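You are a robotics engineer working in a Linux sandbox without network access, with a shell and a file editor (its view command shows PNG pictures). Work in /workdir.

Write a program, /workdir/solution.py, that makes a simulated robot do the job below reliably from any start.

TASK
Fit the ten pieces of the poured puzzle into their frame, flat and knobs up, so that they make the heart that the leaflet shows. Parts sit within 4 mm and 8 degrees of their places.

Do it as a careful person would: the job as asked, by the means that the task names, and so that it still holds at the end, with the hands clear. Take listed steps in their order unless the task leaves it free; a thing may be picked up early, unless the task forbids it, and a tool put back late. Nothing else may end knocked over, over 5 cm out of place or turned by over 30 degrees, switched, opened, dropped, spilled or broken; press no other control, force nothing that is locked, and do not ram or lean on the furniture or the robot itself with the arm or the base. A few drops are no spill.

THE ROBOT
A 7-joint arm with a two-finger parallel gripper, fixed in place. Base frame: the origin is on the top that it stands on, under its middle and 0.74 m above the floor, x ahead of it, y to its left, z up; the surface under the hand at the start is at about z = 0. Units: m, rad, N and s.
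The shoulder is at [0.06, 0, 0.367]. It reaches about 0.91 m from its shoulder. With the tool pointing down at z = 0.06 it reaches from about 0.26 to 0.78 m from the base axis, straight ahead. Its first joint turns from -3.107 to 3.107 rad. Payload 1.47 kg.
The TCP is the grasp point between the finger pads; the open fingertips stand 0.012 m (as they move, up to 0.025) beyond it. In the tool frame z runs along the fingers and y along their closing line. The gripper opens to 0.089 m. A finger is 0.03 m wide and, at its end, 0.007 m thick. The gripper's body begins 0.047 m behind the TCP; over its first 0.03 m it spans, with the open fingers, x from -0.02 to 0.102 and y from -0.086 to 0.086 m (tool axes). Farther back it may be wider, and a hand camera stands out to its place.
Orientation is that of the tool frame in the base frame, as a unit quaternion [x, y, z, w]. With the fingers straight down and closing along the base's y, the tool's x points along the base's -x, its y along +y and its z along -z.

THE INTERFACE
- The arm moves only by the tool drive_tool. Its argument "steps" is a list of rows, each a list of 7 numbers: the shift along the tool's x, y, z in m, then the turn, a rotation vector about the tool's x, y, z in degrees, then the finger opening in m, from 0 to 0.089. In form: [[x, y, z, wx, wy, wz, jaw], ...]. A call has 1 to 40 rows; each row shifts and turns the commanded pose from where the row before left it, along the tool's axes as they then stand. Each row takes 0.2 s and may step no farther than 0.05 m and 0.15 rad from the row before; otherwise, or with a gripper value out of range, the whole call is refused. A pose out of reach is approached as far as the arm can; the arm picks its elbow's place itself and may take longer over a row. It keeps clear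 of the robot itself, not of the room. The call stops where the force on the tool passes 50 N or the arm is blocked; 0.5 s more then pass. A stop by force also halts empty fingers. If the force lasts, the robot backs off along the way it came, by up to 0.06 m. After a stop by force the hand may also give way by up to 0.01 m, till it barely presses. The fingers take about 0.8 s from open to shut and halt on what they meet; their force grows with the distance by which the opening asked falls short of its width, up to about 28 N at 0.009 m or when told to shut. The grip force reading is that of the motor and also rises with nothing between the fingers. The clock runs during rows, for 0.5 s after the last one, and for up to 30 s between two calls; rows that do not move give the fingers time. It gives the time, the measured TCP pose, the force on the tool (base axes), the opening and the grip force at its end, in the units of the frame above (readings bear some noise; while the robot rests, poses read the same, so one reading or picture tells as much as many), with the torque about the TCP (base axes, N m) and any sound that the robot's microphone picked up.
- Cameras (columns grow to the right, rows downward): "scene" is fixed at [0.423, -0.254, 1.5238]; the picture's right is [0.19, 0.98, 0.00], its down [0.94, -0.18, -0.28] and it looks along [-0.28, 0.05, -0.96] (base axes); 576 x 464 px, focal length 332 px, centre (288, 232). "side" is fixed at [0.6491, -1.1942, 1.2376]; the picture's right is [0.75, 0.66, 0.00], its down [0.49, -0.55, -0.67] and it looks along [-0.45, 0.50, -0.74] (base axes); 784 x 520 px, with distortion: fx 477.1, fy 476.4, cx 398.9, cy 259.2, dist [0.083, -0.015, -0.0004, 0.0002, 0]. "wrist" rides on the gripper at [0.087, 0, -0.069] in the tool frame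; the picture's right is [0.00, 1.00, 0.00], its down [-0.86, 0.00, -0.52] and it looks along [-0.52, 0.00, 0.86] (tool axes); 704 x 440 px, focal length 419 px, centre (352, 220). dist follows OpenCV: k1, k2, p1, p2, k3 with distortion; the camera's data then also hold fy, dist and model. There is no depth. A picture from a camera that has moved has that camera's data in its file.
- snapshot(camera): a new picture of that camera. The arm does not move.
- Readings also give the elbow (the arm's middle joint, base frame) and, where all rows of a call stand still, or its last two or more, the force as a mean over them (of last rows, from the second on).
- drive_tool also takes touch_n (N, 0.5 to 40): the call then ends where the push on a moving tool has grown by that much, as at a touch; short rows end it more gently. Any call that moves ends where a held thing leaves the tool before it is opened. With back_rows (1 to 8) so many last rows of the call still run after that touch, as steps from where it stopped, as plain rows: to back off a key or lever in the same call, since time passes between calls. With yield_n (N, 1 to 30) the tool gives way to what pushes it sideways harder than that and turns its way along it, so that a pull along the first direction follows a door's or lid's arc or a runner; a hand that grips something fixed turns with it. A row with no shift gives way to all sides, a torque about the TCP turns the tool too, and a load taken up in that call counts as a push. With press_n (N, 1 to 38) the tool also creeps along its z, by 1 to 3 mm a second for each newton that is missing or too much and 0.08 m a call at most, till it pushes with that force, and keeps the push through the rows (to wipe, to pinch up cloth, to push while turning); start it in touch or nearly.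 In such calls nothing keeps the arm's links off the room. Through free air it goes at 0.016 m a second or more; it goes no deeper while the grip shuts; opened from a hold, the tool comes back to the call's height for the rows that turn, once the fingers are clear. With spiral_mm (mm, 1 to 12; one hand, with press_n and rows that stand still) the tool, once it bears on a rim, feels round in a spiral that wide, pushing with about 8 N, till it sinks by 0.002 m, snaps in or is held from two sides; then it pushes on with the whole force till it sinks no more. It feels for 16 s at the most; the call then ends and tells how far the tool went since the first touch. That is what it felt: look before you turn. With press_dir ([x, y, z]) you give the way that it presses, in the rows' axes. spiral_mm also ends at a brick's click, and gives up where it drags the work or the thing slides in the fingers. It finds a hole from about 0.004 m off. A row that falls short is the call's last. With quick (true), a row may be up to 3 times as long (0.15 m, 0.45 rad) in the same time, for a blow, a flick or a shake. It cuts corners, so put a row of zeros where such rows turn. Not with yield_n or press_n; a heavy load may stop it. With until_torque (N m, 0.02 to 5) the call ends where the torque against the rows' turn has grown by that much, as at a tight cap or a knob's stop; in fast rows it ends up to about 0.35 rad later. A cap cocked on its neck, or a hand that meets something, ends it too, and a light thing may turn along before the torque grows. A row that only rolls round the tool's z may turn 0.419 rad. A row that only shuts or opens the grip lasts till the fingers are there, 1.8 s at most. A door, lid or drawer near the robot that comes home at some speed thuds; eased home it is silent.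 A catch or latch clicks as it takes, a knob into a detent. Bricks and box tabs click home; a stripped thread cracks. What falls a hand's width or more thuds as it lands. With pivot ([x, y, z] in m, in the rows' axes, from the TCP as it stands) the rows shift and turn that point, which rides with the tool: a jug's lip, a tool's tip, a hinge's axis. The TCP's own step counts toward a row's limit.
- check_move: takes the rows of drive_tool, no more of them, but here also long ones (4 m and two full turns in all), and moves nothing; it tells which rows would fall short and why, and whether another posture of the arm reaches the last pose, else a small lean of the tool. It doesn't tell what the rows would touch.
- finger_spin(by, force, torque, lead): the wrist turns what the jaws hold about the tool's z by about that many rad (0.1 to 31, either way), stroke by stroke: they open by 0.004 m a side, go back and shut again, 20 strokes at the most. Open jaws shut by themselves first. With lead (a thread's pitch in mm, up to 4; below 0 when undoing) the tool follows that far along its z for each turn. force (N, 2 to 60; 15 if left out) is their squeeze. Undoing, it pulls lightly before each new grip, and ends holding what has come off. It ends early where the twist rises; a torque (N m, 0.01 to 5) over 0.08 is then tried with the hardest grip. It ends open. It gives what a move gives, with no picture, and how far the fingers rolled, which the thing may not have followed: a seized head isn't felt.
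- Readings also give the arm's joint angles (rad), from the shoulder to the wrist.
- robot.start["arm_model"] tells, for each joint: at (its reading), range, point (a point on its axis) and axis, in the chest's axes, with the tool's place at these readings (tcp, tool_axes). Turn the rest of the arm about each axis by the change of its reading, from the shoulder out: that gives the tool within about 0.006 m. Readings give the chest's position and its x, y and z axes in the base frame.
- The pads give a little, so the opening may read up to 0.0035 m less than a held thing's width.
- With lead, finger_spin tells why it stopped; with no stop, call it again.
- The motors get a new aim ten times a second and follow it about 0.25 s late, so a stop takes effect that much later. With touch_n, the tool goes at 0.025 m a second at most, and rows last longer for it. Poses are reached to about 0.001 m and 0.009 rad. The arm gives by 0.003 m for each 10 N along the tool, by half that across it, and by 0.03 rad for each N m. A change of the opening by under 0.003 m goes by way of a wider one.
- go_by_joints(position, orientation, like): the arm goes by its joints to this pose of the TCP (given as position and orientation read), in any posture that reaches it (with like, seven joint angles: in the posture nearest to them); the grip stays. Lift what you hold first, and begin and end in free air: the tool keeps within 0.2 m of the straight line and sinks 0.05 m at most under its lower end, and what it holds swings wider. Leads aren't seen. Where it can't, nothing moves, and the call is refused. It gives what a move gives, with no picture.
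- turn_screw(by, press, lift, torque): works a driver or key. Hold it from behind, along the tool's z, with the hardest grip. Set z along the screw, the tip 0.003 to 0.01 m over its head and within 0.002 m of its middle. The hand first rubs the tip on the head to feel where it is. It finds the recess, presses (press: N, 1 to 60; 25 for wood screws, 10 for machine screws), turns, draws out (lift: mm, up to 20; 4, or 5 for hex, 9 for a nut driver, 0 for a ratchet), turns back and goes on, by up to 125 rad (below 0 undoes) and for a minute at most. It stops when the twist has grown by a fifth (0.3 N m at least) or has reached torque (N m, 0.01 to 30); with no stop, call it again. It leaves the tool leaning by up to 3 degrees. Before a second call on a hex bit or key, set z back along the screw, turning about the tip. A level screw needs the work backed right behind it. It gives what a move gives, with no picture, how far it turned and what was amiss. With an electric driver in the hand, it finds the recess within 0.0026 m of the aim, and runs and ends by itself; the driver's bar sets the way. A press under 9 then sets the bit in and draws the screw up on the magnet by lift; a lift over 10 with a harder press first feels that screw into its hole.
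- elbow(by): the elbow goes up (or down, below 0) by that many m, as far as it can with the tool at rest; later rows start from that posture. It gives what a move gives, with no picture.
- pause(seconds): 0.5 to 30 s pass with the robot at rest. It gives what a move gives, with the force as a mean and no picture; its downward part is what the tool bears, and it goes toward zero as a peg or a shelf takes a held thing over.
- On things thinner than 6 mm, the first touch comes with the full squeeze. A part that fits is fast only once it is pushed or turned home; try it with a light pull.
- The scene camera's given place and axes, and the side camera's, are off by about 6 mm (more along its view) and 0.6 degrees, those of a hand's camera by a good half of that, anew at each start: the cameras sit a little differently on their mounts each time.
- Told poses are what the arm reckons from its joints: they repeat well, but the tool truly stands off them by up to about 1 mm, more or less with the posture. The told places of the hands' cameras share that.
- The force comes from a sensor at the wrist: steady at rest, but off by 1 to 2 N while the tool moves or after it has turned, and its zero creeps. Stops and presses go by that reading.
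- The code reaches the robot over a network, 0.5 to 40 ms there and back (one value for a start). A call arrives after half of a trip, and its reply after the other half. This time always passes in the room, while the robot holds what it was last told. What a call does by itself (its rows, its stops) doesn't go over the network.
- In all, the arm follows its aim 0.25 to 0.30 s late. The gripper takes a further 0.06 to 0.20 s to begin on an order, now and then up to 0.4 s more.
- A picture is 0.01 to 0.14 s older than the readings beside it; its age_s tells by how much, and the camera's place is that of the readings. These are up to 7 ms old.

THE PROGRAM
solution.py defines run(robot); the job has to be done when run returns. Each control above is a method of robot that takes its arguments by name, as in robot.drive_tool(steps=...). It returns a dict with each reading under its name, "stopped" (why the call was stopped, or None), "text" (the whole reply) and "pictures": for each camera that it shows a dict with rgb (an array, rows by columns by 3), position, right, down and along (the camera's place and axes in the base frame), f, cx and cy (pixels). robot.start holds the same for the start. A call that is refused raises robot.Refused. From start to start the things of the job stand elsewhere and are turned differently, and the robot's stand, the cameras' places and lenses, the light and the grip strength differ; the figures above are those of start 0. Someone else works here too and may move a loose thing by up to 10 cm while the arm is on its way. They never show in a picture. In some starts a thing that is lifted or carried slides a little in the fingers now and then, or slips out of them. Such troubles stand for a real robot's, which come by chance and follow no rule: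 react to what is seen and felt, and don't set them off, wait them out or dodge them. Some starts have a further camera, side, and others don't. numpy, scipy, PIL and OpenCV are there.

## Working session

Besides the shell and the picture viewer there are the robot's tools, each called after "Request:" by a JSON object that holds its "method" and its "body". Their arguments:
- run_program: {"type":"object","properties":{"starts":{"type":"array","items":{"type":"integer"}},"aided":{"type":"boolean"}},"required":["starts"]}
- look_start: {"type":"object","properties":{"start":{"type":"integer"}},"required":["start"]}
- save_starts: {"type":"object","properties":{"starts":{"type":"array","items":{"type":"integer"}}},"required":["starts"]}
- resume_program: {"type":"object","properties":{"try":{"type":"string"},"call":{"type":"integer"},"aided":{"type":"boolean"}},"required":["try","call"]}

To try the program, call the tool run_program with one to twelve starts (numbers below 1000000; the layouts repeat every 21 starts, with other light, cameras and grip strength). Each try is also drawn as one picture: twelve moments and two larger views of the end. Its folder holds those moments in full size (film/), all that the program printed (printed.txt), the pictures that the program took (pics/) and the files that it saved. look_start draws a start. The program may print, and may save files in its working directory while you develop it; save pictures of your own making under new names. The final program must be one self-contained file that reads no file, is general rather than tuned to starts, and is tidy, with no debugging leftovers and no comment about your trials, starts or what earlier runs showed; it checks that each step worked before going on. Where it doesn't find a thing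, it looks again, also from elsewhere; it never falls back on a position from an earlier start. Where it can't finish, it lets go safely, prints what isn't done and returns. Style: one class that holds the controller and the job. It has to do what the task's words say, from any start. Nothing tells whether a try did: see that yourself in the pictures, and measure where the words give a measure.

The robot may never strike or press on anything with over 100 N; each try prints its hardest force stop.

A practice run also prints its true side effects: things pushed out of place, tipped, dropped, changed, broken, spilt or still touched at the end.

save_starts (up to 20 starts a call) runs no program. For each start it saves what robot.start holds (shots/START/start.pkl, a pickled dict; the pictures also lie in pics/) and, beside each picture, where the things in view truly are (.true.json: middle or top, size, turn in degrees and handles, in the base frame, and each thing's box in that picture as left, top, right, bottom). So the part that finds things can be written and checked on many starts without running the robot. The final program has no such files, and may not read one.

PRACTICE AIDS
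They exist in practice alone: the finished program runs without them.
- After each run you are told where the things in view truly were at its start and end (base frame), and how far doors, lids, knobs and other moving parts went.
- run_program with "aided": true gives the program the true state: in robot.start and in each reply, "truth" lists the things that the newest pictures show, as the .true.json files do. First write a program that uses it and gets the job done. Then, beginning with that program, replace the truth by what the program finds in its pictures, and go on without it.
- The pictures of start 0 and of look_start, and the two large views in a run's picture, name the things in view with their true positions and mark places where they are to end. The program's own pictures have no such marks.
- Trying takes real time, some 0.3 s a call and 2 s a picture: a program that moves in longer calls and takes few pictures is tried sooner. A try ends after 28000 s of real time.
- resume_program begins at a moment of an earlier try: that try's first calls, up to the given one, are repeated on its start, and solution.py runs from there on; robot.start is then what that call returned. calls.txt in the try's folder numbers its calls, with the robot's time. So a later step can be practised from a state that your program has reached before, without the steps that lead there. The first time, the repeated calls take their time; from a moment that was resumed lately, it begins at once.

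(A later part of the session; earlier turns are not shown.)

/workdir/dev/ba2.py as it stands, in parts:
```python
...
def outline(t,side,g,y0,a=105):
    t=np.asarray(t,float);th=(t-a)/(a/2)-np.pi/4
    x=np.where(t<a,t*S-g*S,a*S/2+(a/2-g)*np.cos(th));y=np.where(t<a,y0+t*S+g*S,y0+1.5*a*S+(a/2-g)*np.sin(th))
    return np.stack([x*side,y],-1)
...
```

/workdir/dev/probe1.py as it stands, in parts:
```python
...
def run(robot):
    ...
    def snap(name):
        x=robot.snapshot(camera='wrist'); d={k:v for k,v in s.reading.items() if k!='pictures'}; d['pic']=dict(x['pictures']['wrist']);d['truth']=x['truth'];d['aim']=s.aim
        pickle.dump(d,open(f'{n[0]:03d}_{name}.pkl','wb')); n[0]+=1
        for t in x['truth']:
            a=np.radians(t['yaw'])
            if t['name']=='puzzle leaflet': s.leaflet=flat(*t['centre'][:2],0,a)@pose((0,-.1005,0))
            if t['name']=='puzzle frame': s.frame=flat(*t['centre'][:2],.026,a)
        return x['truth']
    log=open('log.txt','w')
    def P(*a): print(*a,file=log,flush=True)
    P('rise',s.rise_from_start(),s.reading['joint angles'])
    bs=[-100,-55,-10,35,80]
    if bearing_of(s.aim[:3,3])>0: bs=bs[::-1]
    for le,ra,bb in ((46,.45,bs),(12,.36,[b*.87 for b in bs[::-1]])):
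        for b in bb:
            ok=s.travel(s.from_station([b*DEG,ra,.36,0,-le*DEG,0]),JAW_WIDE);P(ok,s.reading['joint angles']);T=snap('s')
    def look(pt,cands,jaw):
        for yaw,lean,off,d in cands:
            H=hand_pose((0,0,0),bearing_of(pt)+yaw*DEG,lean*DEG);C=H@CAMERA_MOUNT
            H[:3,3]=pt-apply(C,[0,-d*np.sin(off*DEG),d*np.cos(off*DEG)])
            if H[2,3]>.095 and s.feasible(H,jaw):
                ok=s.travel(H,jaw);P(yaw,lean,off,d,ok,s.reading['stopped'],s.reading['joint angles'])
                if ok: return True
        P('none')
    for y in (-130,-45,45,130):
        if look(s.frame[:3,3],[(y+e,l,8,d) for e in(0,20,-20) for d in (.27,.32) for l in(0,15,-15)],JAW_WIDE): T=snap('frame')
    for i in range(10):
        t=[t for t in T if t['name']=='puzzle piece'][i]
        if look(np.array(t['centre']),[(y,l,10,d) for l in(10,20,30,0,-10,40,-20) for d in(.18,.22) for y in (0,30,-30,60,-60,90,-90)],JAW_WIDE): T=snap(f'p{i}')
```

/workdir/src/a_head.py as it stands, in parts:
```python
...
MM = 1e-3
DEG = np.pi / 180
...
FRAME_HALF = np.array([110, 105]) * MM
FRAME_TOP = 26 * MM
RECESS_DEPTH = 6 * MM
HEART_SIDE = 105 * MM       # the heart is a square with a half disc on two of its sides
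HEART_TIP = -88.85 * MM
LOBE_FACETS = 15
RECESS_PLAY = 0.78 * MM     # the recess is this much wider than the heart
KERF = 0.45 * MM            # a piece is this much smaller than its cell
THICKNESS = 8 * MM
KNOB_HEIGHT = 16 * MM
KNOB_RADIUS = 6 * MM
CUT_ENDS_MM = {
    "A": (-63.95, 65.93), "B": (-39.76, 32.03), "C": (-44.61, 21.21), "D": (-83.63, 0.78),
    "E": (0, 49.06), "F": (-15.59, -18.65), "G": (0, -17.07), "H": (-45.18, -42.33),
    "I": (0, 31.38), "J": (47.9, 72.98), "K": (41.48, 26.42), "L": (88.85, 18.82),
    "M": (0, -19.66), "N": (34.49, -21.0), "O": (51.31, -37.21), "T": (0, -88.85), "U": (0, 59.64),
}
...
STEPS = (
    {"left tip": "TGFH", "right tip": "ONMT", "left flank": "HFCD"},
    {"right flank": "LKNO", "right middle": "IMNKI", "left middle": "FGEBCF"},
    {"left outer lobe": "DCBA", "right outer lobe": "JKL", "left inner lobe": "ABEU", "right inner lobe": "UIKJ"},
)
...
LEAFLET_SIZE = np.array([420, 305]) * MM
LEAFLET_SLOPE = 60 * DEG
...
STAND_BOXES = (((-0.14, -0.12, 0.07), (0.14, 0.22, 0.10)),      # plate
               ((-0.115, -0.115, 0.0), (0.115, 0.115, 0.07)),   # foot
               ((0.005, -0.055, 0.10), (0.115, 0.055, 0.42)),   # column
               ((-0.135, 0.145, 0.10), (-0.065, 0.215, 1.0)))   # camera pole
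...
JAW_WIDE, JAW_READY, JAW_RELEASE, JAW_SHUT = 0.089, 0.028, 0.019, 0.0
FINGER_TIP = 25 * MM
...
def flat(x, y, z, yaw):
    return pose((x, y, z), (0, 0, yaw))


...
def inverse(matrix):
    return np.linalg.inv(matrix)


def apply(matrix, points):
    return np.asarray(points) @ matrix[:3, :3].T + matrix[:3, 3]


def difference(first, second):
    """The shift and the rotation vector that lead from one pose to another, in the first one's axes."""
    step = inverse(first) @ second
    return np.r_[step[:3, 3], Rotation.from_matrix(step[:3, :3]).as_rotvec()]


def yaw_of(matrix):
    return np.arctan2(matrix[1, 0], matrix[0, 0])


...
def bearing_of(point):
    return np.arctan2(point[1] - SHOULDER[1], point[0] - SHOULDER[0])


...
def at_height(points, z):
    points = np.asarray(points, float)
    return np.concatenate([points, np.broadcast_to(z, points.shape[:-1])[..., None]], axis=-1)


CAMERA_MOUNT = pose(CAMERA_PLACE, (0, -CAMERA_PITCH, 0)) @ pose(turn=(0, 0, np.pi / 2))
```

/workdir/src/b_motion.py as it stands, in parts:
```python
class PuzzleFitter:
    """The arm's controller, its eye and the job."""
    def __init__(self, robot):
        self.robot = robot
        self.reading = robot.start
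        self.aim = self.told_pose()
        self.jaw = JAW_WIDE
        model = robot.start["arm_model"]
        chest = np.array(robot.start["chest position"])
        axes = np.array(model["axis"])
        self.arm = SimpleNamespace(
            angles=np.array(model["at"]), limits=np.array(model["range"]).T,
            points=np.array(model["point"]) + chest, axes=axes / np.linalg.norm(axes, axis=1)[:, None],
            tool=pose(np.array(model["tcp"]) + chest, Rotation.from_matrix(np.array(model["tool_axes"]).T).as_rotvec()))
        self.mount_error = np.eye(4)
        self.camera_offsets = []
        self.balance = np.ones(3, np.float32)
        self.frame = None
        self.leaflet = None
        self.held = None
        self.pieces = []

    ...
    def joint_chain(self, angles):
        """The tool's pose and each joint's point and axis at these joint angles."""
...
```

View /workdir/shots/0/pics/000_side.png

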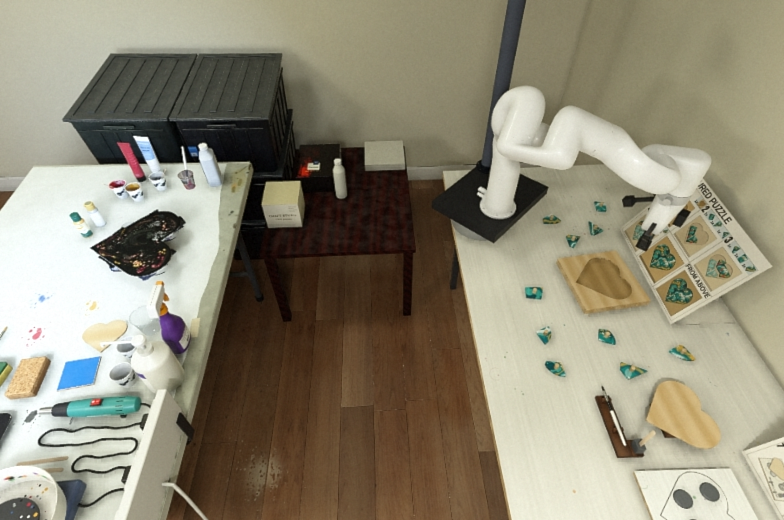

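```bash
cd /workdir && cat > src/a2_shapes.py <<'E'

def outward_normals(polygon):
    sides = np.roll(polygon, -1, axis=0) - polygon
    return np.c_[sides[:, 1], -sides[:, 0]] / np.linalg.norm(sides, axis=1)[:, None]


def grown(polygon, by):
    """A counter-clockwise polygon with each of its sides moved outward."""
    after = outward_normals(polygon)
    before = np.roll(after, 1, axis=0)
    return polygon + by * (before + after) / (1 + np.sum(before * after, axis=1))[:, None]


def outline_points(polygon, spacing):
    """Points spread along a polygon's sides, and the outward normal at each."""
    points, normals = [], []
    for first, last, normal in zip(polygon, np.roll(polygon, -1, axis=0), outward_normals(polygon)):
        count = int(round(np.linalg.norm(last - first) / spacing))
        points += [first + (last - first) * (index + 0.5) / count for index in range(count)]
        normals += [normal] * count
    return np.array(points), np.array(normals)


def depth_inside(polygon, points):
    """How far each point lies inside a polygon; negative outside."""
    contour = (polygon[:, :2] / MM).astype(np.float32)
    return np.array([cv2.pointPolygonTest(contour, (x, y), True) for x, y in points[:, :2] / MM]) * MM


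def heart_outline():
    half = HEART_SIDE / np.sqrt(2)
    angles = np.linspace(-45, 135, LOBE_FACETS + 1) * DEG
    lobe = (half / 2, HEART_TIP + 1.5 * half) + HEART_SIDE / 2 * np.c_[np.cos(angles), np.sin(angles)]
    return np.vstack([(0, HEART_TIP), lobe, lobe[-2::-1] * (-1, 1)])


def cut_piece(name, chain):
    """A piece: its outline about its knob, and its place in the frame. Its origin is on its face."""
    cell = np.array([CUT_ENDS_MM[end] for end in chain]) * MM
    if chain[0] == chain[-1]:
        cell = cell[:-1]
    else:
        rim = heart_outline()
        rim = rim[np.all(np.einsum("cd,pcd->pc", outward_normals(cell), rim[:, None] - cell)[:, :-1] < -MM, axis=1)]
        cell = np.vstack([cell, rim])
        cell = cell[np.argsort(np.arctan2(*(cell - cell.mean(axis=0)).T[::-1]))]
    moments = cv2.moments((cell / MM).astype(np.float32))
    knob = np.array([moments["m10"], moments["m01"]]) / moments["m00"] * MM
    return SimpleNamespace(name=name, outline=grown(cell - knob, -KERF), place=pose((*knob, THICKNESS - RECESS_DEPTH)),
                           pose=None, marbling=None, seated=False)


RECESS = grown(heart_outline(), RECESS_PLAY)
FRAME_OUTLINE = FRAME_HALF * np.array([(-1, -1), (1, -1), (1, 1), (-1, 1)])


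def project(view, points, camera=None):
    camera = view.camera if camera is None else camera
    local = (points - camera[:3, 3]) @ camera[:3, :3]
    return view.centre + view.focal * local[..., :2] / np.maximum(local[..., 2:], 1e-3)


def sample(image, pixels, outside=0):
    """A picture's values at pixels that need not be whole."""
    listed = np.clip(pixels, -1e4, 1e4).reshape(-1, 2).astype(np.float32)
    rows = np.resize(listed, (len(listed) // 1024 + 1, 1024, 2))
    values = cv2.remap(image, rows, None, cv2.INTER_LINEAR, borderValue=(outside,) * 4)
    return values.reshape(-1, *image.shape[2:])[:len(listed)].reshape(*pixels.shape[:-1], *image.shape[2:])


def blank(mask, pixels, margin=2):
    """Clear the convex hull of some pixels in a mask."""
    hull = cv2.convexHull(np.clip(pixels, -2e4, 2e4).round().astype(np.int32))
    cv2.fillConvexPoly(mask, hull, 0)
    cv2.polylines(mask, [hull], True, 0, 2 * margin)


def prism(outline, low, high):
    return np.vstack([at_height(outline, low), at_height(outline, high)])


def circle(radius, count):
    angles = np.arange(count) * 2 * np.pi / count
    return radius * np.c_[np.cos(angles), np.sin(angles)]


def grid(half, step):
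    """A square of points about the origin, as rows (y) by columns (x)."""
    ticks = np.arange(-round(half / step), round(half / step) + 1) * step
    return np.stack(np.meshgrid(ticks, ticks), axis=-1)


KNOB = prism(circle(KNOB_RADIUS + 0.5 * MM, 12), 0, KNOB_HEIGHT)


E
cat > src/c_sight.py <<'E'
    # ------------------------------------------------------------------ pictures

    def snap(self):
        """A picture of the hand camera, with the poses of camera and hand and a mask without the fingers."""
        picture = self.robot.snapshot(camera="wrist")["pictures"]["wrist"]
        axes = np.array([picture["right"], picture["down"], picture["along"]]).T
        told = pose(picture["position"], Rotation.from_matrix(axes).as_rotvec())
        hand = told @ inverse(CAMERA_MOUNT)
        self.camera_offsets.append(hand[:3, 3] - self.reading["position"])
        hand = pose(-np.median(self.camera_offsets[:10], axis=0)) @ hand
        view = SimpleNamespace(
            rgb=picture["rgb"].astype(np.float32), hand=hand, camera=hand @ CAMERA_MOUNT @ self.mount_error,
            focal=picture["f"], centre=np.array([picture["cx"], picture["cy"]]) - 0.5,
            clear=np.zeros(picture["rgb"].shape[:2], np.float32))
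        view.clear[4:-4, 4:-4] = 1
        half = self.reading["opening"] / 2
        tip = np.interp(2 * half, (0.03, 0.06, JAW_WIDE), (FINGER_TIP, 0.021, 0.012)) + 0.001
        for side in (-1, 1):
            corners = [(x, side * (half + y), tip - back) for x in (-0.016, 0.016) for y, back in (
                (0, 0), (0.008, 0), (0.015, 0.015), (0.024, 0.045), (0.03, 0.07), (0, 0.07))]
            blank(view.clear, project(view, apply(hand, corners)), 3 if self.calibrated else 20)
        return view

    def unblocked(self, view, pieces=()):
        """The view's mask without the robot's stand, the leaflet and the given pieces."""
        mask = view.clear.copy()
        solids = [np.array(list(product(*zip(low, high)))) for low, high in STAND_BOXES[:1]]
        if self.leaflet is not None:
            board = LEAFLET_SIZE * np.array([(-0.52, -0.01), (0.52, -0.01), (0.52, 1.03), (-0.52, 1.03)])
            solids.append(apply(self.leaflet @ pose(turn=(LEAFLET_SLOPE, 0, 0)), at_height(board, 0)))
        for piece in pieces:
            solids += [apply(piece.pose, KNOB), apply(piece.pose, prism(piece.outline, -THICKNESS, 0))]
        for corners in solids:
            points = np.linspace(corners[:, None], corners[None], 12).reshape(-1, 3)
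            points = points[(points - view.camera[:3, 3]) @ view.camera[:3, 2] > 0.02]
            if len(points):
                blank(mask, project(view, points))
        return mask

    @staticmethod
    def match_edges(view, image, mask, points, normals, span, sense=0):
        """The picture's edge near each point of an outline, looked for along its normal up to span pixels away.

        With a sense, only edges count where the picture rises (+1) or falls (-1) outward.
        """
        pixels = project(view, points)
        along = project(view, points + np.cross((0, 0, 1e-4), normals)) - pixels
        along /= np.linalg.norm(along, axis=1)[:, None] + 1e-12
        across = np.c_[-along[:, 1], along[:, 0]]
        offsets = np.arange(-span - 3, span + 3.01, 0.5)
        lines = pixels[:, None] + across[:, None] * offsets[:, None]
        profiles = np.mean([sample(image, lines + aside * along[:, None]) for aside in (-1.2, 0, 1.2)], axis=0)
        slopes = 2 * gaussian_filter1d(profiles, 1.4, axis=1, order=1)
        slopes = sense * slopes if sense else np.linalg.norm(slopes, axis=2)
        peaks = (slopes > np.roll(slopes, 1, axis=1)) & (slopes >= np.roll(slopes, -1, axis=1))
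        peaks &= (np.abs(offsets) <= span) & (sample(mask, lines) > 0.99)
        best = np.argmax(peaks * slopes * np.exp(-0.5 * (offsets / span) ** 2), axis=1)
        rows = np.arange(len(best))
        before, top, after = (slopes[rows, (best + step) % len(offsets)] for step in (-1, 0, 1))
        offset = offsets[best] + np.clip(0.25 * (before - after) / np.minimum(before - 2 * top + after, -1e-9), -1, 1)
        seen = sample(mask, pixels) > 0.99
        return SimpleNamespace(pixels=pixels + across * offset[:, None], across=across, offset=offset, seen=seen,
                               strength=top * peaks[rows, best] * seen)

    @staticmethod
    def edge_misses(view, points, edges, camera=None):
        return np.sum((project(view, points, camera) - edges.pixels) * edges.across, axis=1)

    def fit_outline(self, view, image, mask, silhouette, guess, spans, leeway, least, sense=0):
        """Move a pose till its silhouette lies on the picture's edges, as far as the leeway of each axis allows."""
        change = np.zeros(6)
        for span in spans:
            placed = guess @ pose(change[:3], change[3:])
            points, normals = silhouette(apply(inverse(placed), view.camera[:3, 3]))
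            edges = self.match_edges(view, image, mask, apply(placed, points), normals @ placed[:3, :3].T, span, sense)
            edges.points = points
            misses = [self.edge_misses(view, apply(guess @ pose(near[:3], near[3:]), points), edges)
                      for near in (change, *(change + 1e-5 * np.eye(6)))]
            slopes = (np.array(misses[1:]) - misses[0]).T / 1e-5 * leeway
            base, scaled = misses[0] - slopes @ (change / leeway), change / leeway
            for scale in np.geomspace(span, max(span / 5, 0.5), 8):
                weights = (edges.strength > least) / (1 + ((base + slopes @ scaled) / scale) ** 2) ** 2
                scaled = -np.linalg.solve((slopes.T * weights) @ slopes + np.eye(6), (slopes.T * weights) @ base)
            change = scaled * leeway
            edges.good = (edges.strength > least) & (np.abs(base + slopes @ scaled) < 1)
        return SimpleNamespace(pose=guess @ pose(change[:3], change[3:]), edges=edges,
                               score=edges.good.sum() / max(edges.seen.sum(), 40))

    # ------------------------------------------------------------------ the frame

    @staticmethod
    def prism_silhouette(outline, height, spacing, eye):
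        """An upright prism's outline as the eye sees it: the foot of the sides that face it, the top of the others."""
        points, normals = outline_points(outline, spacing)
        facing = np.sum((eye[:2] - points) * normals, axis=1) > 0
        return at_height(points, -height * facing), at_height(normals, 0)

    def frame_silhouette(self, eye):
        outer, outer_normals = self.prism_silhouette(FRAME_OUTLINE, FRAME_TOP, 3 * MM, eye)
        rim, rim_normals = outline_points(RECESS, 1.5 * MM)
        return np.vstack([outer, at_height(rim, 0)]), np.vstack([outer_normals, at_height(-rim_normals, 0)])

    def fit_frame(self, view, guess, spans, leeway):
        pieces = [piece for piece in self.pieces if piece.pose is not None]
        warmth = view.rgb @ (self.balance * np.array([1, 0, -1], np.float32))
        return self.fit_outline(view, warmth, self.unblocked(view, pieces), self.frame_silhouette, guess, spans,
                                leeway, least=1.5, sense=-1)

E
cat > dev/off.py <<'E'
import pickle,glob,sys,time
import numpy as np,cv2
src=''.join(open(f).read() for f in sorted(glob.glob('/workdir/src/*.py'),key=lambda f:f.replace('a_head','a1')))
exec(compile(src,'joined','exec'));open('/workdir/joined','w').write(src)
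np.set_printoptions(precision=2,suppress=True,linewidth=170)
class Fake:
    class Refused(Exception): pass
    def __init__(s): s.start=pickle.load(open('/workdir/shots/0/start.pkl','rb'))
    def snapshot(s,camera): return {'pictures':{'wrist':s.d['pic']}}
def fitter():
    s=PuzzleFitter(Fake());s.calibrated=False;return s
def load(s,f):
    d=pickle.load(open(f,'rb'));s.robot.d=d;s.reading=d;v=s.snap();v.d=d;v.name=f.split('/')[-1][:-4];return v
def truth(v,name): return [t for t in v.d['truth'] if t['name']==name]
def tframe(v):
    t=truth(v,'puzzle frame')[0];return flat(*t['centre'][:2],.026,t['yaw']*DEG)
ORDER=['left outer lobe','left inner lobe','left middle','left tip','left flank','right middle','right tip','right inner lobe','right flank','right outer lobe']
def tpiece(T,p):
    t=[t for t in T if t['name']=='puzzle piece'][ORDER.index(p.name)]
    c=(p.outline.min(0)+p.outline.max(0))/2
    return flat(*t['centre'][:2],t['centre'][2]-.004,t['yaw']*DEG)@pose((*-c,0))
def mont(ims,cols,out,w=None):
    if w: ims=[cv2.resize(i,(w,int(w*ims[0].shape[0]/ims[0].shape[1])),interpolation=cv2.INTER_AREA) for i in ims]
    ims=[np.clip(i,0,255).astype(np.uint8) for i in ims]
    while len(ims)%cols: ims.append(np.zeros_like(ims[0]))
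    im=np.vstack([np.hstack(ims[i:i+cols]) for i in range(0,len(ims),cols)])
    cv2.imwrite(out,im[...,::-1] if im.ndim==3 else im)
def draw(v,fit,k=1,mask=None):
    im=v.rgb.copy()
    m=v.clear if mask is None else mask
    im[m<.5]=im[m<.5]*.7+(60,0,60)
    im=cv2.resize(im,None,fx=k,fy=k,interpolation=cv2.INTER_CUBIC)
    e=fit.edges;P=project(v,apply(fit.pose,e.points))
    for p,g,sn in zip(P,e.good,e.seen):
        if sn: cv2.circle(im,tuple(((p+.5)*k-.5).round().astype(int).tolist()),1,(0,0,255) if g else (255,0,0),-1)
    return im
R9=[f'/workdir/runs/009_start{n}' for n in (32,14,2,9,16,18,15)]
E
cat > t.py <<'E'
exec(open('dev/off.py').read())
ims=[]
for r in R9:
    s=fitter();V=[load(s,f) for f in sorted(glob.glob(r+'/0*.pkl'))]
    for v in V:
        if 'frame' in v.name:
            t=time.time();f=s.fit_frame(v,tframe(v),(20,10,5,2.5,2),np.array([.01,.01,.01,.02,.02,.05]))
            print(r[-7:],v.name,round(f.score,2),f.edges.seen.sum(),difference(tframe(v),f.pose)*1e3,round(time.time()-t,2));ims.append(draw(v,f))
mont(ims[:12],3,'v/m1.png')
E
python3 t.py
```

```text
start32 010_frame 1.0 552 [-4.13 -0.24  0.74 -1.21  7.82 -2.55] 0.06
start32 011_frame 0.99 545 [-0.49 -4.25  0.78 -5.89  1.85 -3.54] 0.05
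start32 012_frame 1.0 552 [ 3.75 -0.14  0.51  0.59 -5.58 -2.64] 0.05
start32 013_frame 0.98 525 [ 0.39  3.72  0.14  8.39 -1.54 -1.75] 0.05
start14 010_frame 0.98 557 [-0.88  5.15 -8.07 -2.42 -0.15  1.09] 0.05
start14 011_frame 0.94 557 [-4.56 -0.87 -7.83  4.19 -2.29  0.03] 0.05
start14 012_frame 0.97 557 [ 1.43 -4.89 -8.03  4.71  1.1   0.64] 0.05
start14 013_frame 0.94 557 [ 5.52  0.76 -7.92  2.25  1.9   0.59] 0.05
_start2 010_frame 0.93 540 [0.14 1.89 1.02 2.59 4.08 1.99] 0.03
_start2 011_frame 0.96 577 [-3.27 -0.72  0.8  -0.94  5.75  2.32] 0.03
_start2 012_frame 0.98 576 [-0.7  -4.09  1.11 -3.12  2.3   1.99] 0.03
_start2 013_frame 0.95 543 [ 2.63 -2.2   1.27 -1.77  0.39  2.51] 0.04
_start9 010_frame 1.0 547 [ 2.93 -1.49  2.6  -1.8  -3.12  5.62] 0.03
_start9 011_frame 0.96 546 [ 3.22  2.44  1.44  5.91 -6.49  3.88] 0.03
_start9 012_frame 1.0 552 [-1.49  3.73  1.58  7.98 -2.84  5.8 ] 0.03
_start9 013_frame 0.94 519 [-1.93 -0.76  1.29  4.26  0.05  6.42] 0.04
start16 010_frame 0.97 573 [ -0.51  -1.8   -4.66  -8.96   3.31 -12.25] 0.05
start16 011_frame 0.95 572 [  1.97  -1.52  -4.84  -2.71  -8.66 -11.81] 0.05
start16 012_frame 0.95 554 [  1.96   0.99  -5.18  10.43  -3.74 -11.4 ] 0.05
start16 013_frame 0.96 537 [ -0.38   0.84  -5.37   6.21   5.97 -11.13] 0.04
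start18 010_frame 0.99 555 [-0.9   2.2  -7.04 -9.78 -2.32 -7.21] 0.04
start18 011_frame 0.97 555 [-2.58 -0.71 -6.93  2.12 -7.53 -7.88] 0.03
start18 012_frame 0.99 556 [ 0.69 -2.61 -7.24 10.46  1.77 -7.56] 0.03
start18 013_frame 0.99 535 [ 2.61  0.19 -7.13  1.12  6.57 -6.19] 0.03
start15 010_frame 0.98 564 [ 1.47  0.99  4.54  1.1  -0.5   2.19] 0.04
start15 011_frame 1.0 568 [-0.76  1.71  4.4   1.91  5.21  2.18] 0.04
start15 012_frame 0.99 574 [-1.61 -0.7   4.4  -3.08  2.94  2.07] 0.05
start15 013_frame 0.98 541 [ 0.67 -1.8   4.21 -1.91 -3.27  2.25] 0.04
```

View /workdir/v/m1.png

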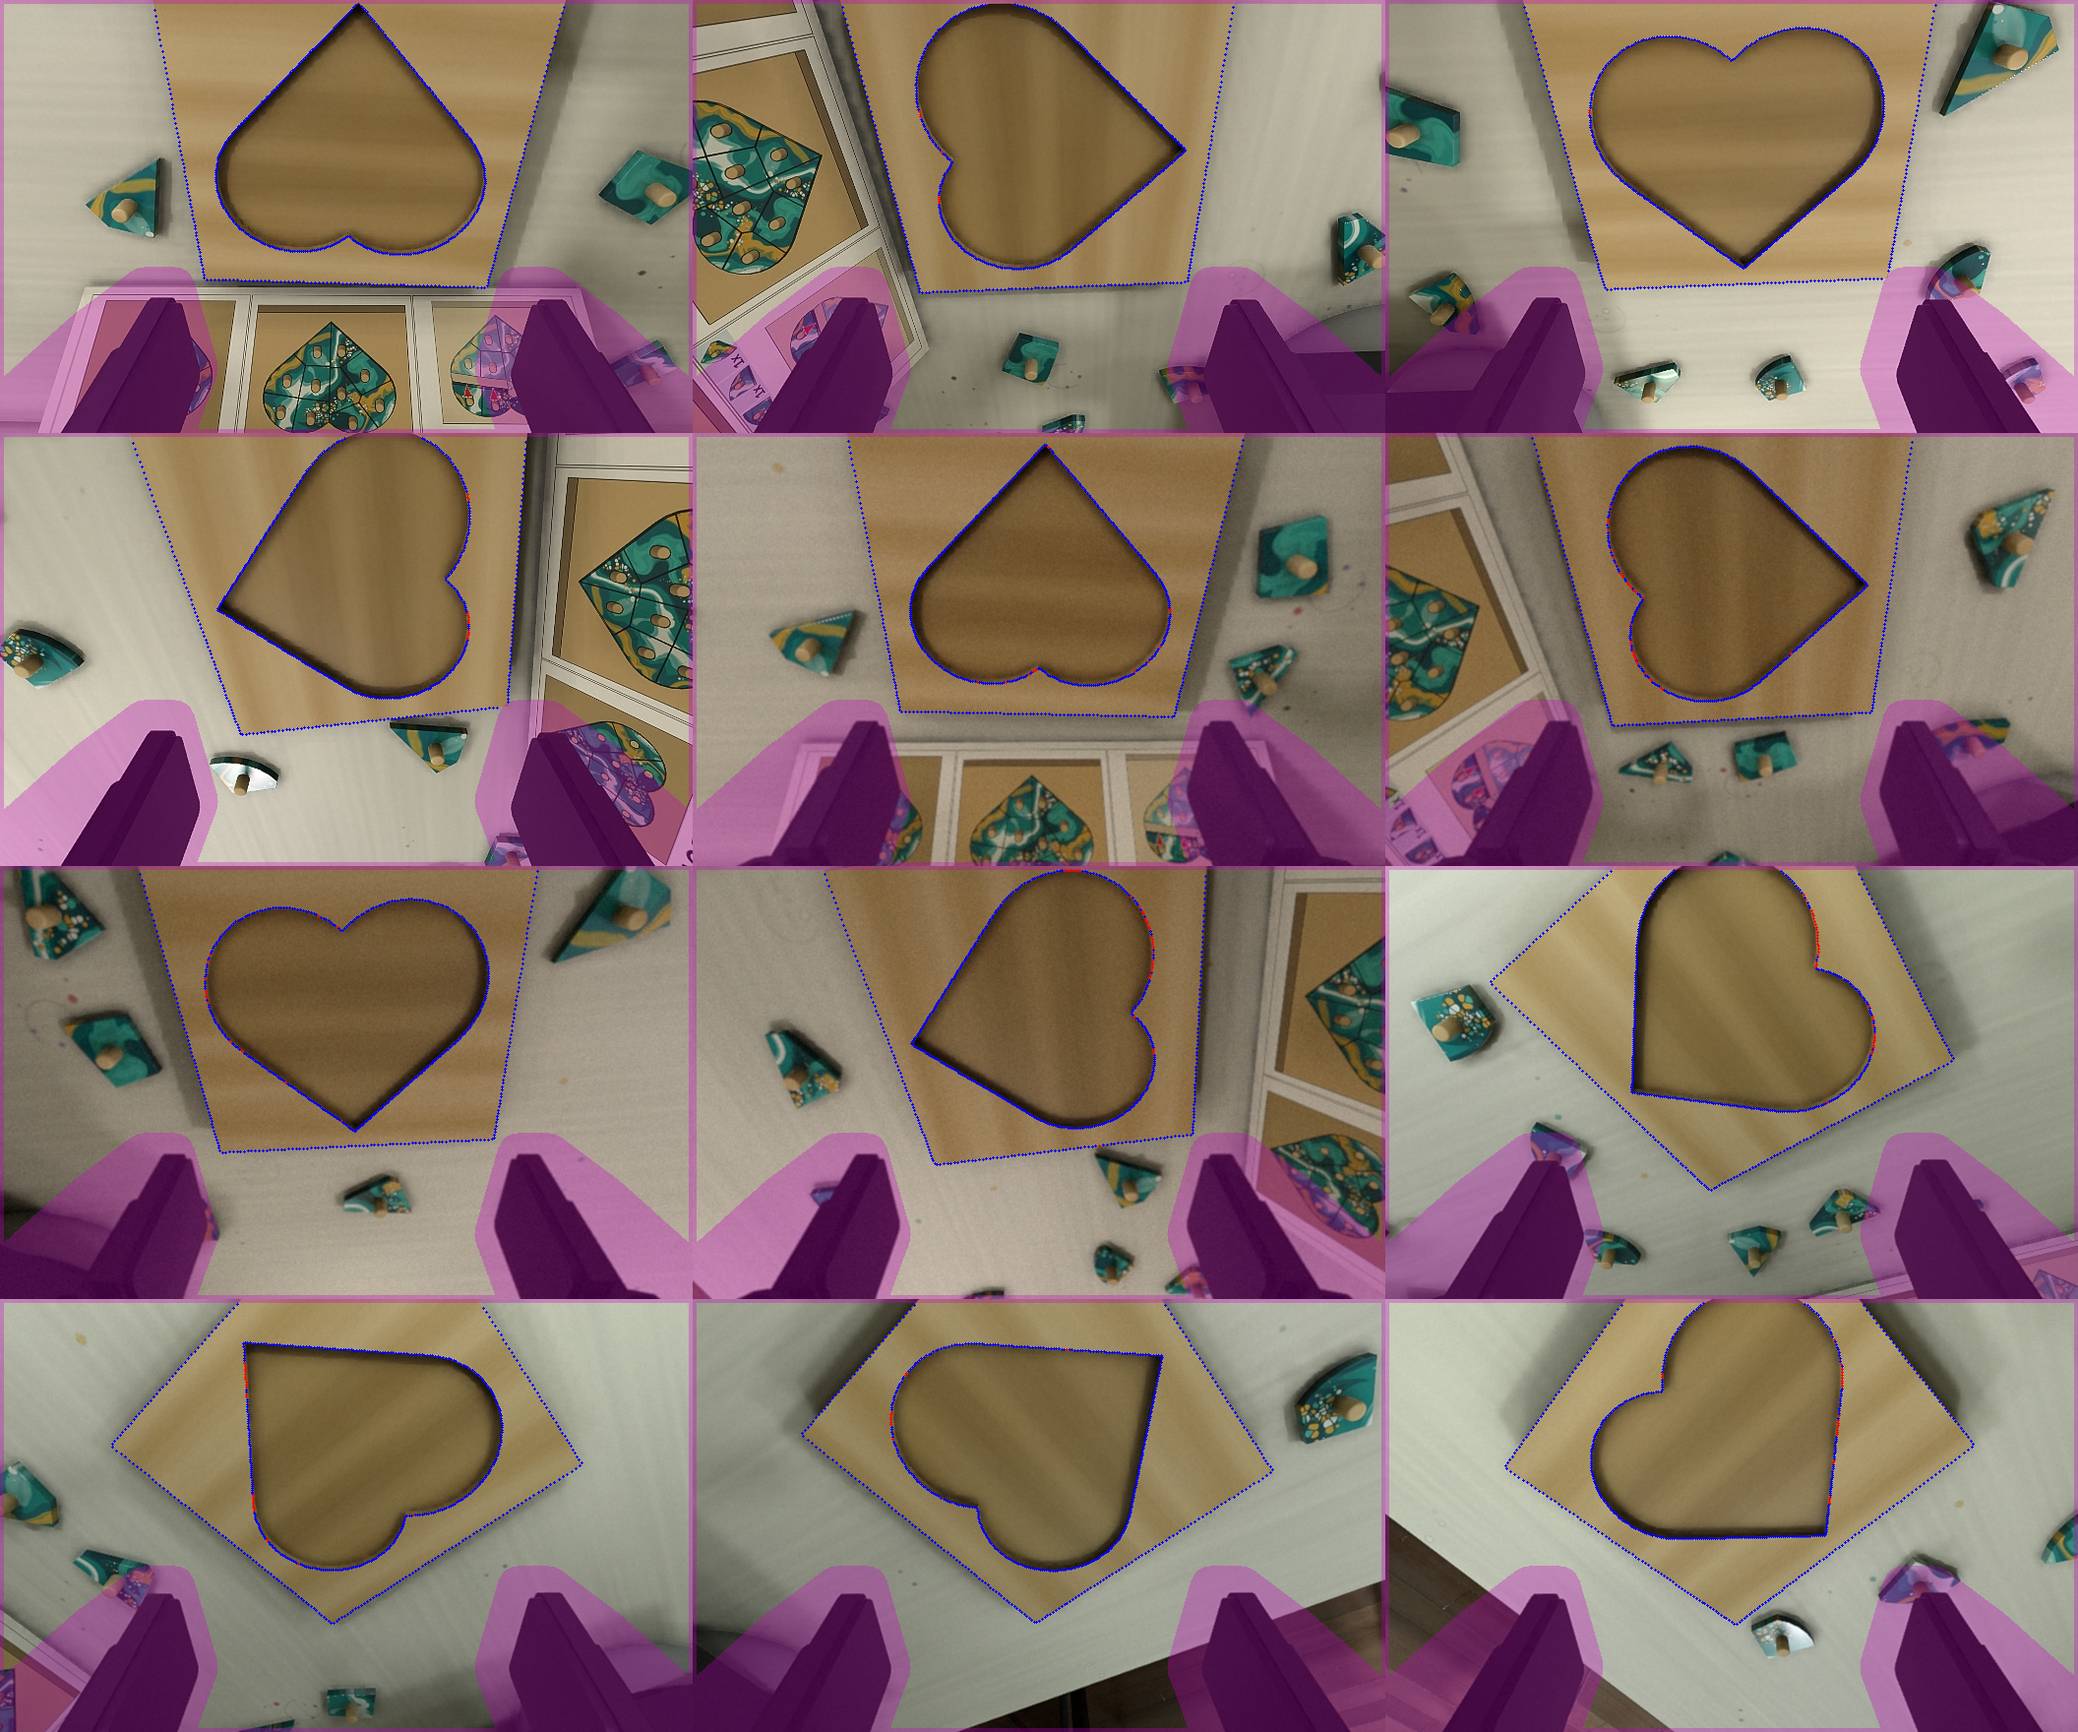

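```bash
cd /workdir && cat >> src/c_sight.py <<'E'
    def solve_mount(self, views, fits):
        """The camera's true seat on the hand: with it, the frame lies at one place in all the pictures."""
        first = flat(*fits[0].pose[:2, 3], FRAME_TOP, yaw_of(fits[0].pose))
        scales = np.r_[[0.02] * 3, [0.006] * 3, [0.008] * 3, [0.0002] * (3 * len(views))]

        def unpack(scaled):
            values = scaled * scales
            return first @ flat(*values[:2], 0, values[2]), pose(values[3:6], values[6:9]), values[9:].reshape(-1, 3)

        def misses(scaled):
            frame, error, wobbles = unpack(scaled)
            return np.concatenate([scaled] + [
                self.edge_misses(view, apply(frame, fit.edges.points) + wobble, fit.edges,
                                 view.hand @ CAMERA_MOUNT @ error)[fit.edges.good]
                for view, fit, wobble in zip(views, fits, wobbles)])

        self.frame, self.mount_error, self.wobbles = unpack(least_squares(misses, np.zeros(len(scales))).x)
        self.calibrated = True

E
cat >> dev/off.py <<'E'
def calibrated(r,pat='frame'):
    s=fitter();F=sorted(glob.glob(r+'/0*.pkl'));V=[load(s,f) for f in F];V=[load(s,f) for f in F]
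    W=[v for v in V if pat in v.name]
    s.solve_mount(W,[s.fit_frame(v,tframe(v),(20,10,5,2.5,2),np.array([.01,.01,.01,.02,.02,.05])) for v in W])
    return s,[load(s,f) for f in F]
E
cat > t.py <<'E'
exec(open('dev/off.py').read())
ims=[]
for r in R9:
    s,V=calibrated(r)
    print(r[-7:],difference(np.eye(4),s.mount_error)*1e3,difference(tframe(V[0]),s.frame)*1e3,np.abs(s.wobbles).max()*1e3)
    for v in V:
        f=s.fit_frame(v,s.frame,(5,2.5,2),np.array([.01,.01,1e-6,1e-6,1e-6,.05]))
        if f.edges.seen.sum()>150: print('   ',v.name,round(f.score,2),f.edges.seen.sum(),difference(s.frame,f.pose)[[0,1,5]]*1e3,end='')
    print()
E
python3 t.py
```

```text
start32 [-2.17 -0.27  0.48 -0.11 -6.33 -3.24] [-0.24 -0.11  0.    0.    0.   -3.16] 0.2553191473021331
    003_s 1.0 307 [-2.1   0.81  2.95]    005_s 0.99 612 [-0.4   0.52 -1.58]    006_s 1.0 611 [ 0.18  0.12 -1.27]    007_s 1.0 592 [ 0.41 -0.09 -0.83]    010_frame 1.0 552 [0.06 0.08 0.08]    011_frame 0.99 546 [-0.18 -0.21 -0.34]    012_frame 1.0 555 [-0.04  0.2   0.32]    013_frame 0.95 528 [-0.11  0.08 -0.02]    020_p6 0.64 189 [-0.98  1.06  4.19]
start14 [-1.46 -0.78 -9.52 -2.45  0.57  0.34] [0.45 0.22 0.   0.   0.   0.65] 0.1159112434196401
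    002_s 0.97 354 [-0.09  0.12  0.96]    006_s 0.87 584 [-0.32  0.63  0.79]    007_s 0.94 597 [ 0.04  0.19 -0.05]    008_s 0.85 624 [ 0.45 -0.59  0.38]    009_s 0.81 179 [ 2.76 -1.19 -3.7 ]    010_frame 0.98 557 [0.06 0.02 0.35]    011_frame 0.95 557 [-0.02 -0.04  0.29]    012_frame 0.97 557 [-0.04 -0.03  0.08]    013_frame 0.94 557 [-0.01  0.03 -0.62]    017_p3 0.89 167 [ 0.6  -0.18 -5.92]    018_p4 0.65 156 [ 0.8   0.74 12.99]    020_p6 0.63 179 [0.09 0.62 2.54]
_start2 [-2.08  0.29  1.55 -1.88 -2.08 -0.07] [-0.28 -1.24  0.    0.    0.    1.08] 0.38984260494430484
    001_s 0.92 184 [-2.33 -1.26 -4.2 ]    006_s 0.68 266 [-0.54  4.76 16.42]    007_s 0.94 631 [-1.71  1.79 -0.93]    008_s 1.0 631 [-1.41 -0.94 -0.65]    009_s 0.93 359 [-1.8  -4.02 -1.47]    010_frame 0.95 539 [-0.06  0.12  0.88]    011_frame 0.95 577 [-0.12 -0.07 -0.31]    012_frame 0.99 576 [ 0.05  0.09 -0.65]    013_frame 0.91 543 [-0.34 -0.27 -0.14]    021_p7 0.68 155 [ 0.39  2.32 -0.85]
_start9 [ 2.05  0.13  2.54 -3.97  0.48  0.  ] [0.75 0.97 0.   0.   0.   5.82] 0.7745608059537769
    000_s 0.99 158 [ 1.01 -0.98 -4.3 ]    001_s 0.98 526 [ 0.61 -0.98 -1.23]    007_s 0.55 236 [0.03 0.03 1.24]    008_s 0.94 343 [ 0.42 -0.64 -0.71]    009_s 1.0 363 [ 0.72 -0.17 -1.86]    010_frame 0.92 548 [ 0.09  0.15 -0.11]    011_frame 0.92 543 [ 0.17 -0.15 -0.53]    012_frame 1.0 552 [-0.19  0.25  0.72]    013_frame 0.92 519 [-0.03  0.26 -1.53]    020_p6 0.62 164 [-1.97 -0.15 -0.44]
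start16 [-0.43  1.56 -3.78 -9.33 -0.21  0.48] [  0.73  -0.37   0.     0.     0.   -12.14] 0.24373910025071843
    002_s 0.95 237 [-0.86 -0.59 -0.27]    003_s 1.0 212 [ 0.03  0.75 -0.77]    005_s 0.77 319 [ 0.32 -0.1  -1.52]    006_s 0.92 501 [ 0.07 -0.15 -0.11]    007_s 0.99 550 [-0.03 -0.71  0.94]    008_s 0.87 306 [ 0.77 -1.32  6.82]    010_frame 0.98 573 [-0.05  0.01 -0.32]    011_frame 0.96 572 [-0.11  0.08  0.39]    012_frame 0.99 554 [0.03 0.22 0.67]    013_frame 0.93 535 [ 0.    0.17 -0.35]    020_p6 0.78 196 [-0.44  0.25  3.29]
start18 [-1.19 -0.83 -7.68 -8.72  1.12  1.37] [ 0.   -0.16  0.    0.    0.   -7.83] 0.1597868891211686
    002_s 1.0 638 [-0.48 -0.54  0.13]    006_s 0.68 223 [ 0.91 -0.61 -2.41]    007_s 1.0 189 [ 0.38 -0.29  0.13]    008_s 0.78 247 [ 0.21 -0.11 -0.86]    010_frame 0.99 555 [-0.05 -0.09  0.03]    011_frame 0.99 555 [-0.14  0.06 -0.39]    012_frame 0.99 556 [0.04 0.14 0.04]    013_frame 0.98 534 [ 0.09 -0.05  0.21]
start15 [ 1.29 -2.33  3.28  3.51  0.39  0.28] [0.   0.02 0.   0.   0.   1.94] 0.10726087410301502
    001_s 1.0 462 [-0.9  -0.06  0.21]    007_s 0.87 576 [-0.1   0.05 -0.27]    008_s 0.99 455 [ 0.19 -0.09  0.44]    009_s 0.98 466 [ 0.84 -0.98  0.36]    010_frame 0.98 566 [-0.1   0.04  0.24]    011_frame 1.0 568 [-0.04  0.02  0.27]    012_frame 0.98 574 [-0.01  0.03  0.63]    013_frame 0.96 540 [-0.02  0.    0.12]    020_p6 0.69 163 [-0.25 -0.1   2.25]    021_p7 0.57 166 [ -0.43   1.21 -14.03]
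```

```bash
cd /workdir && python3 - <<'E'
s=open('src/c_sight.py').read()
a=s.index('    def solve_mount')
s=s[:a]+'''    def solve_mount(self, views, fits):
        """The camera's true seat on the hand: with it, the frame lies at one place in all the pictures."""
        first = flat(*fits[0].pose[:2, 3], FRAME_TOP, yaw_of(fits[0].pose))
        scales = np.r_[[0.02] * 3, [0.006] * 3, [0.008] * 3, [0.004] * 2, [0.0002] * (3 * len(views))]

        def unpack(scaled):
            values = scaled * scales
            return first @ flat(*values[:2], 0, values[2]), values[3:11], values[11:].reshape(-1, 3)

        def misses(scaled):
            frame, errors, wobbles = unpack(scaled)
            return np.concatenate([scaled] + [
                self.edge_misses(view, apply(frame, fit.edges.points) + wobble, fit.edges,
                                 self.camera_pose(view.hand, errors))[fit.edges.good]
                for view, fit, wobble in zip(views, fits, wobbles)])

        self.frame, self.camera_errors, self.wobbles = unpack(least_squares(misses, np.zeros(len(scales))).x)
        self.calibrated = True

    @staticmethod
    def camera_pose(hand, errors):
        """The camera's pose, given the errors of its seat (six) and the arm's droop (two)."""
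        droop = hand[:3, :3].T @ apply(flat(0, 0, 0, bearing_of(hand[:3, 3])), (*errors[6:], 0))
        return hand @ pose(turn=droop) @ CAMERA_MOUNT @ pose(errors[:3], errors[3:6])

'''
s=s.replace("camera=hand @ CAMERA_MOUNT @ self.mount_error","camera=self.camera_pose(hand, self.camera_errors)")
open('src/c_sight.py','w').write(s)
s=open('src/b_motion.py').read()
s=s.replace("self.mount_error = np.eye(4)","self.camera_errors = np.zeros(8)\n        self.calibrated = False")
open('src/b_motion.py','w').write(s)
E
sed -i 's/difference(np.eye(4),s.mount_error)/s.camera_errors/' t.py; python3 t.py
```

```text
start32 [-2.18 -0.29  0.47 -0.18 -6.26 -3.51 -1.46 -0.19] [-0.02 -0.3   0.    0.    0.   -2.91] 0.1907541942103943
    003_s 1.0 307 [-1.97  0.56  2.85]    005_s 0.97 612 [-0.46 -0.06 -2.27]    006_s 1.0 611 [ 0.34 -0.03 -1.48]    007_s 1.0 595 [ 0.99  0.01 -0.97]    010_frame 1.0 552 [0.06 0.06 0.12]    011_frame 0.99 546 [-0.18 -0.2  -0.81]    012_frame 1.0 555 [-0.02  0.2   0.16]    013_frame 0.95 528 [-0.07  0.04  0.12]    020_p6 0.64 188 [-1.1   1.16  3.62]
start14 [-1.41 -0.79 -9.53 -2.47  0.34  0.54 -1.61  1.25] [ 0.47 -0.18  0.    0.    0.    0.35] 0.1991992848099784
    002_s 0.97 354 [-0.17 -0.11  1.06]    006_s 0.85 583 [-0.64  0.28  0.06]    007_s 0.94 597 [ 0.01 -0.09 -0.14]    008_s 0.86 623 [ 1.09 -0.95  0.71]    009_s 0.84 180 [ 4.05 -1.38 -9.9 ]    010_frame 0.97 557 [ 0.05 -0.    0.28]    011_frame 0.95 557 [-0.04 -0.03 -0.09]    012_frame 0.97 557 [-0.02 -0.03  0.12]    013_frame 0.94 557 [ 0.03  0.   -0.19]    017_p3 0.89 168 [ 0.67 -0.02 -6.22]    018_p4 0.64 156 [ 0.81  0.98 14.01]    020_p6 0.62 180 [0.03 0.92 2.09]
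_start2 [-2.13  0.3   1.55 -1.82 -1.78 -0.33  2.96  0.42] [ 0.3  -1.12  0.    0.    0.    1.49] 0.23433631754328202
    001_s 0.92 185 [-2.11 -0.94 -3.96]    006_s 0.74 265 [-0.06  3.05  1.69]    007_s 0.95 630 [-1.17  1.48 -1.14]    008_s 1.0 631 [-1.04 -0.64 -1.09]    009_s 0.99 358 [-1.13 -2.89 -2.63]    010_frame 0.93 540 [ 0.05  0.11 -0.17]    011_frame 0.95 577 [-0.1  -0.12  0.25]    012_frame 0.98 576 [ 0.1   0.14 -0.07]    013_frame 0.92 543 [-0.21 -0.25 -0.41]    021_p7 0.68 155 [0.02 2.37 0.19]
_start9 [ 2.1   0.12  2.53 -3.93  0.23  0.26 -1.82  4.62] [0.25 0.1  0.   0.   0.   5.47] 0.5429185152408349
    000_s 0.99 157 [ 1.84 -1.89 -3.76]    001_s 0.97 525 [-0.03 -1.36 -1.29]    007_s 0.57 237 [-1.02  0.2   1.45]    008_s 0.93 343 [-0.1  -1.12 -0.85]    009_s 1.0 364 [ 1.06 -1.1  -1.05]    010_frame 1.0 548 [0.14 0.2  0.03]    011_frame 0.95 545 [ 0.04 -0.23 -1.23]    012_frame 1.0 552 [-0.22  0.25  0.1 ]    013_frame 0.92 519 [-0.02  0.19 -0.1 ]    020_p6 0.62 165 [-1.89  0.57 -2.64]
start16 [-0.43  1.53 -3.79 -9.4  -0.24  0.35 -1.89  0.79] [  0.69  -0.77   0.     0.     0.   -12.04] 0.15848620163040775
    002_s 0.94 238 [-0.57 -0.89 -0.12]    003_s 1.0 212 [-0.34  0.43 -1.01]    005_s 0.77 318 [-0.3  -0.42 -1.44]    006_s 0.9 501 [-0.14 -0.44 -0.42]    007_s 1.0 551 [ 0.28 -1.11  0.93]    008_s 0.88 307 [ 1.74 -1.74  4.94]    010_frame 0.98 573 [-0.07  0.03 -0.19]    011_frame 0.96 572 [-0.13  0.09 -0.15]    012_frame 0.96 554 [0.03 0.14 0.44]    013_frame 0.98 536 [0.02 0.07 0.03]    020_p6 0.79 196 [-0.46  0.44  3.16]
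start18 [-1.19 -0.84 -7.69 -8.75  1.08  1.35 -1.01  0.77] [ 0.02 -0.41  0.    0.    0.   -7.85] 0.13978439844222915
    002_s 1.0 638 [-0.45 -0.73  0.25]    006_s 0.68 223 [ 1.4  -0.65 -0.99]    007_s 1.0 189 [ 0.42 -0.45  0.22]    008_s 0.78 247 [ 0.02 -0.38 -0.94]    010_frame 0.99 555 [-0.05 -0.1  -0.  ]    011_frame 0.98 555 [-0.16  0.06 -0.57]    012_frame 0.99 556 [ 0.04  0.13 -0.05]    013_frame 0.99 535 [ 0.11 -0.07  0.45]
start15 [ 1.26 -2.35  3.27  3.43  0.52  0.04 -0.36 -1.  ] [0.21 0.06 0.   0.   0.   2.19] 0.08825674769308603
    001_s 1.0 462 [-0.72 -0.05  0.1 ]    007_s 0.87 576 [-0.05 -0.23 -0.03]    008_s 0.99 455 [ 0.32 -0.07  0.34]    009_s 0.98 467 [ 0.91 -0.71  0.09]    010_frame 0.98 566 [-0.1   0.04  0.36]    011_frame 1.0 568 [-0.04  0.03  0.31]    012_frame 0.99 574 [-0.    0.04  0.34]    013_frame 0.96 540 [ 0.01 -0.   -0.2 ]    020_p6 0.69 163 [-0.32 -0.1   1.48]    021_p7 0.57 166 [ -0.53   1.1  -14.28]
```

```bash
cd /workdir && cat > t.py <<'E'
exec(open('dev/off.py').read())
for r in R9:
    s,V=calibrated(r)
    fits=[s.fit_frame(v,s.frame,(10,5,2.5,2),np.array([.01,.01,.01,.02,.02,.05])) for v in V]
    k=[i for i,f in enumerate(fits) if f.edges.seen.sum()>200 and f.score>.8]
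    W=[V[i] for i in k];fits=[fits[i] for i in k]
    for v in W:
        _,P,A=s.joint_chain(np.array(v.d['joint angles']))
        v.J=np.vstack([np.cross(P,A).T,A.T])
    for js in (1e-6,.003):
        first=s.frame
        scales = np.r_[[0.02] * 3, [0.006] * 3, [0.008] * 3, [js] * 7, [0.0002] * (3 * len(W))]
        def misses(x):
            y=x*scales;fr=first@flat(*y[:2],0,y[2]);out=[x]
            for v,f,w in zip(W,fits,y[16:].reshape(-1,3)):
                t=v.J@y[9:16];C=pose(t[:3],t[3:])@v.hand@CAMERA_MOUNT@pose(y[3:6],y[6:9])
                out.append(s.edge_misses(v,apply(fr,f.edges.points)+w,f.edges,C)[f.edges.good])
            return np.concatenate(out)
        o=least_squares(misses,np.zeros(len(scales)));y=o.x*scales*1e3
        print(r[-7:],len(W),round(o.cost),y[3:9],y[9:16],'wob',y[16:].std().round(2),np.abs(y[16:]).max().round(2))
E
python3 t.py
```

```text
start32 8 198 [-2.33 -0.11  0.49  0.77 -5.5  -4.82] [ 0. -0. -0. -0.  0. -0. -0.] wob 0.38 1.2
start32 8 160 [-2.54 -0.61  1.36  0.5  -4.47 -5.18] [-0.12  1.4   3.07 -4.69  2.86  2.59 -0.4 ] wob 0.18 0.34
start14 8 307 [-1.53 -0.66 -9.58 -1.8   0.89 -0.1 ] [ 0. -0.  0. -0. -0. -0. -0.] wob 0.22 0.69
start14 8 290 [-1.41 -0.5  -9.63 -1.7   0.35  0.42] [-0.04  4.72 -0.2  -4.43 -0.66 -0.29  0.04] wob 0.13 0.34
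_start2 8 291 [-0.4  -0.06  1.41 -2.23 -9.42  5.49] [-0. -0. -0. -0.  0. -0.  0.] wob 0.31 0.82
_start2 8 237 [-1.6   0.37  0.85 -2.7  -3.75  1.13] [ 0.27  6.24 -0.37 -3.67  4.62 -2.64  0.26] wob 0.21 0.42
_start9 7 197 [ 2.26  0.13  2.5  -4.15 -1.15  1.01] [-0.  0. -0.  0. -0.  0.  0.] wob 0.28 0.84
_start9 7 162 [ 2.09  0.45  2.09 -3.34 -0.02  1.06] [ 0.12  2.94 -3.   -3.36 -0.71  3.75  0.1 ] wob 0.23 0.61
start16 9 244 [-0.59  1.74 -3.85 -8.23  0.12 -1.31] [ 0. -0. -0. -0. -0. -0. -0.] wob 0.25 0.63
start16 9 217 [-0.62  1.12 -3.1  -9.2   0.53 -0.7 ] [ 0.01  1.52 -1.88 -4.61 -0.9   2.36 -0.21] wob 0.16 0.36
start18 6 148 [-1.28 -0.66 -7.65 -7.89  1.57  0.78] [ 0. -0. -0. -0. -0. -0. -0.] wob 0.16 0.44
start18 6 143 [-1.26 -1.   -7.17 -8.22  1.42  1.05] [-0.02  0.01  0.05 -1.97 -0.49  1.95  0.01] wob 0.07 0.14
start15 8 182 [ 1.23 -2.25  3.23  4.2   0.41 -0.86] [ 0. -0. -0. -0.  0. -0.  0.] wob 0.26 0.89
start15 8 157 [ 1.02 -2.75  4.07  3.73  1.4  -0.84] [ 0.    0.48 -0.71 -3.48  0.74  1.53 -0.17] wob 0.11 0.26
```

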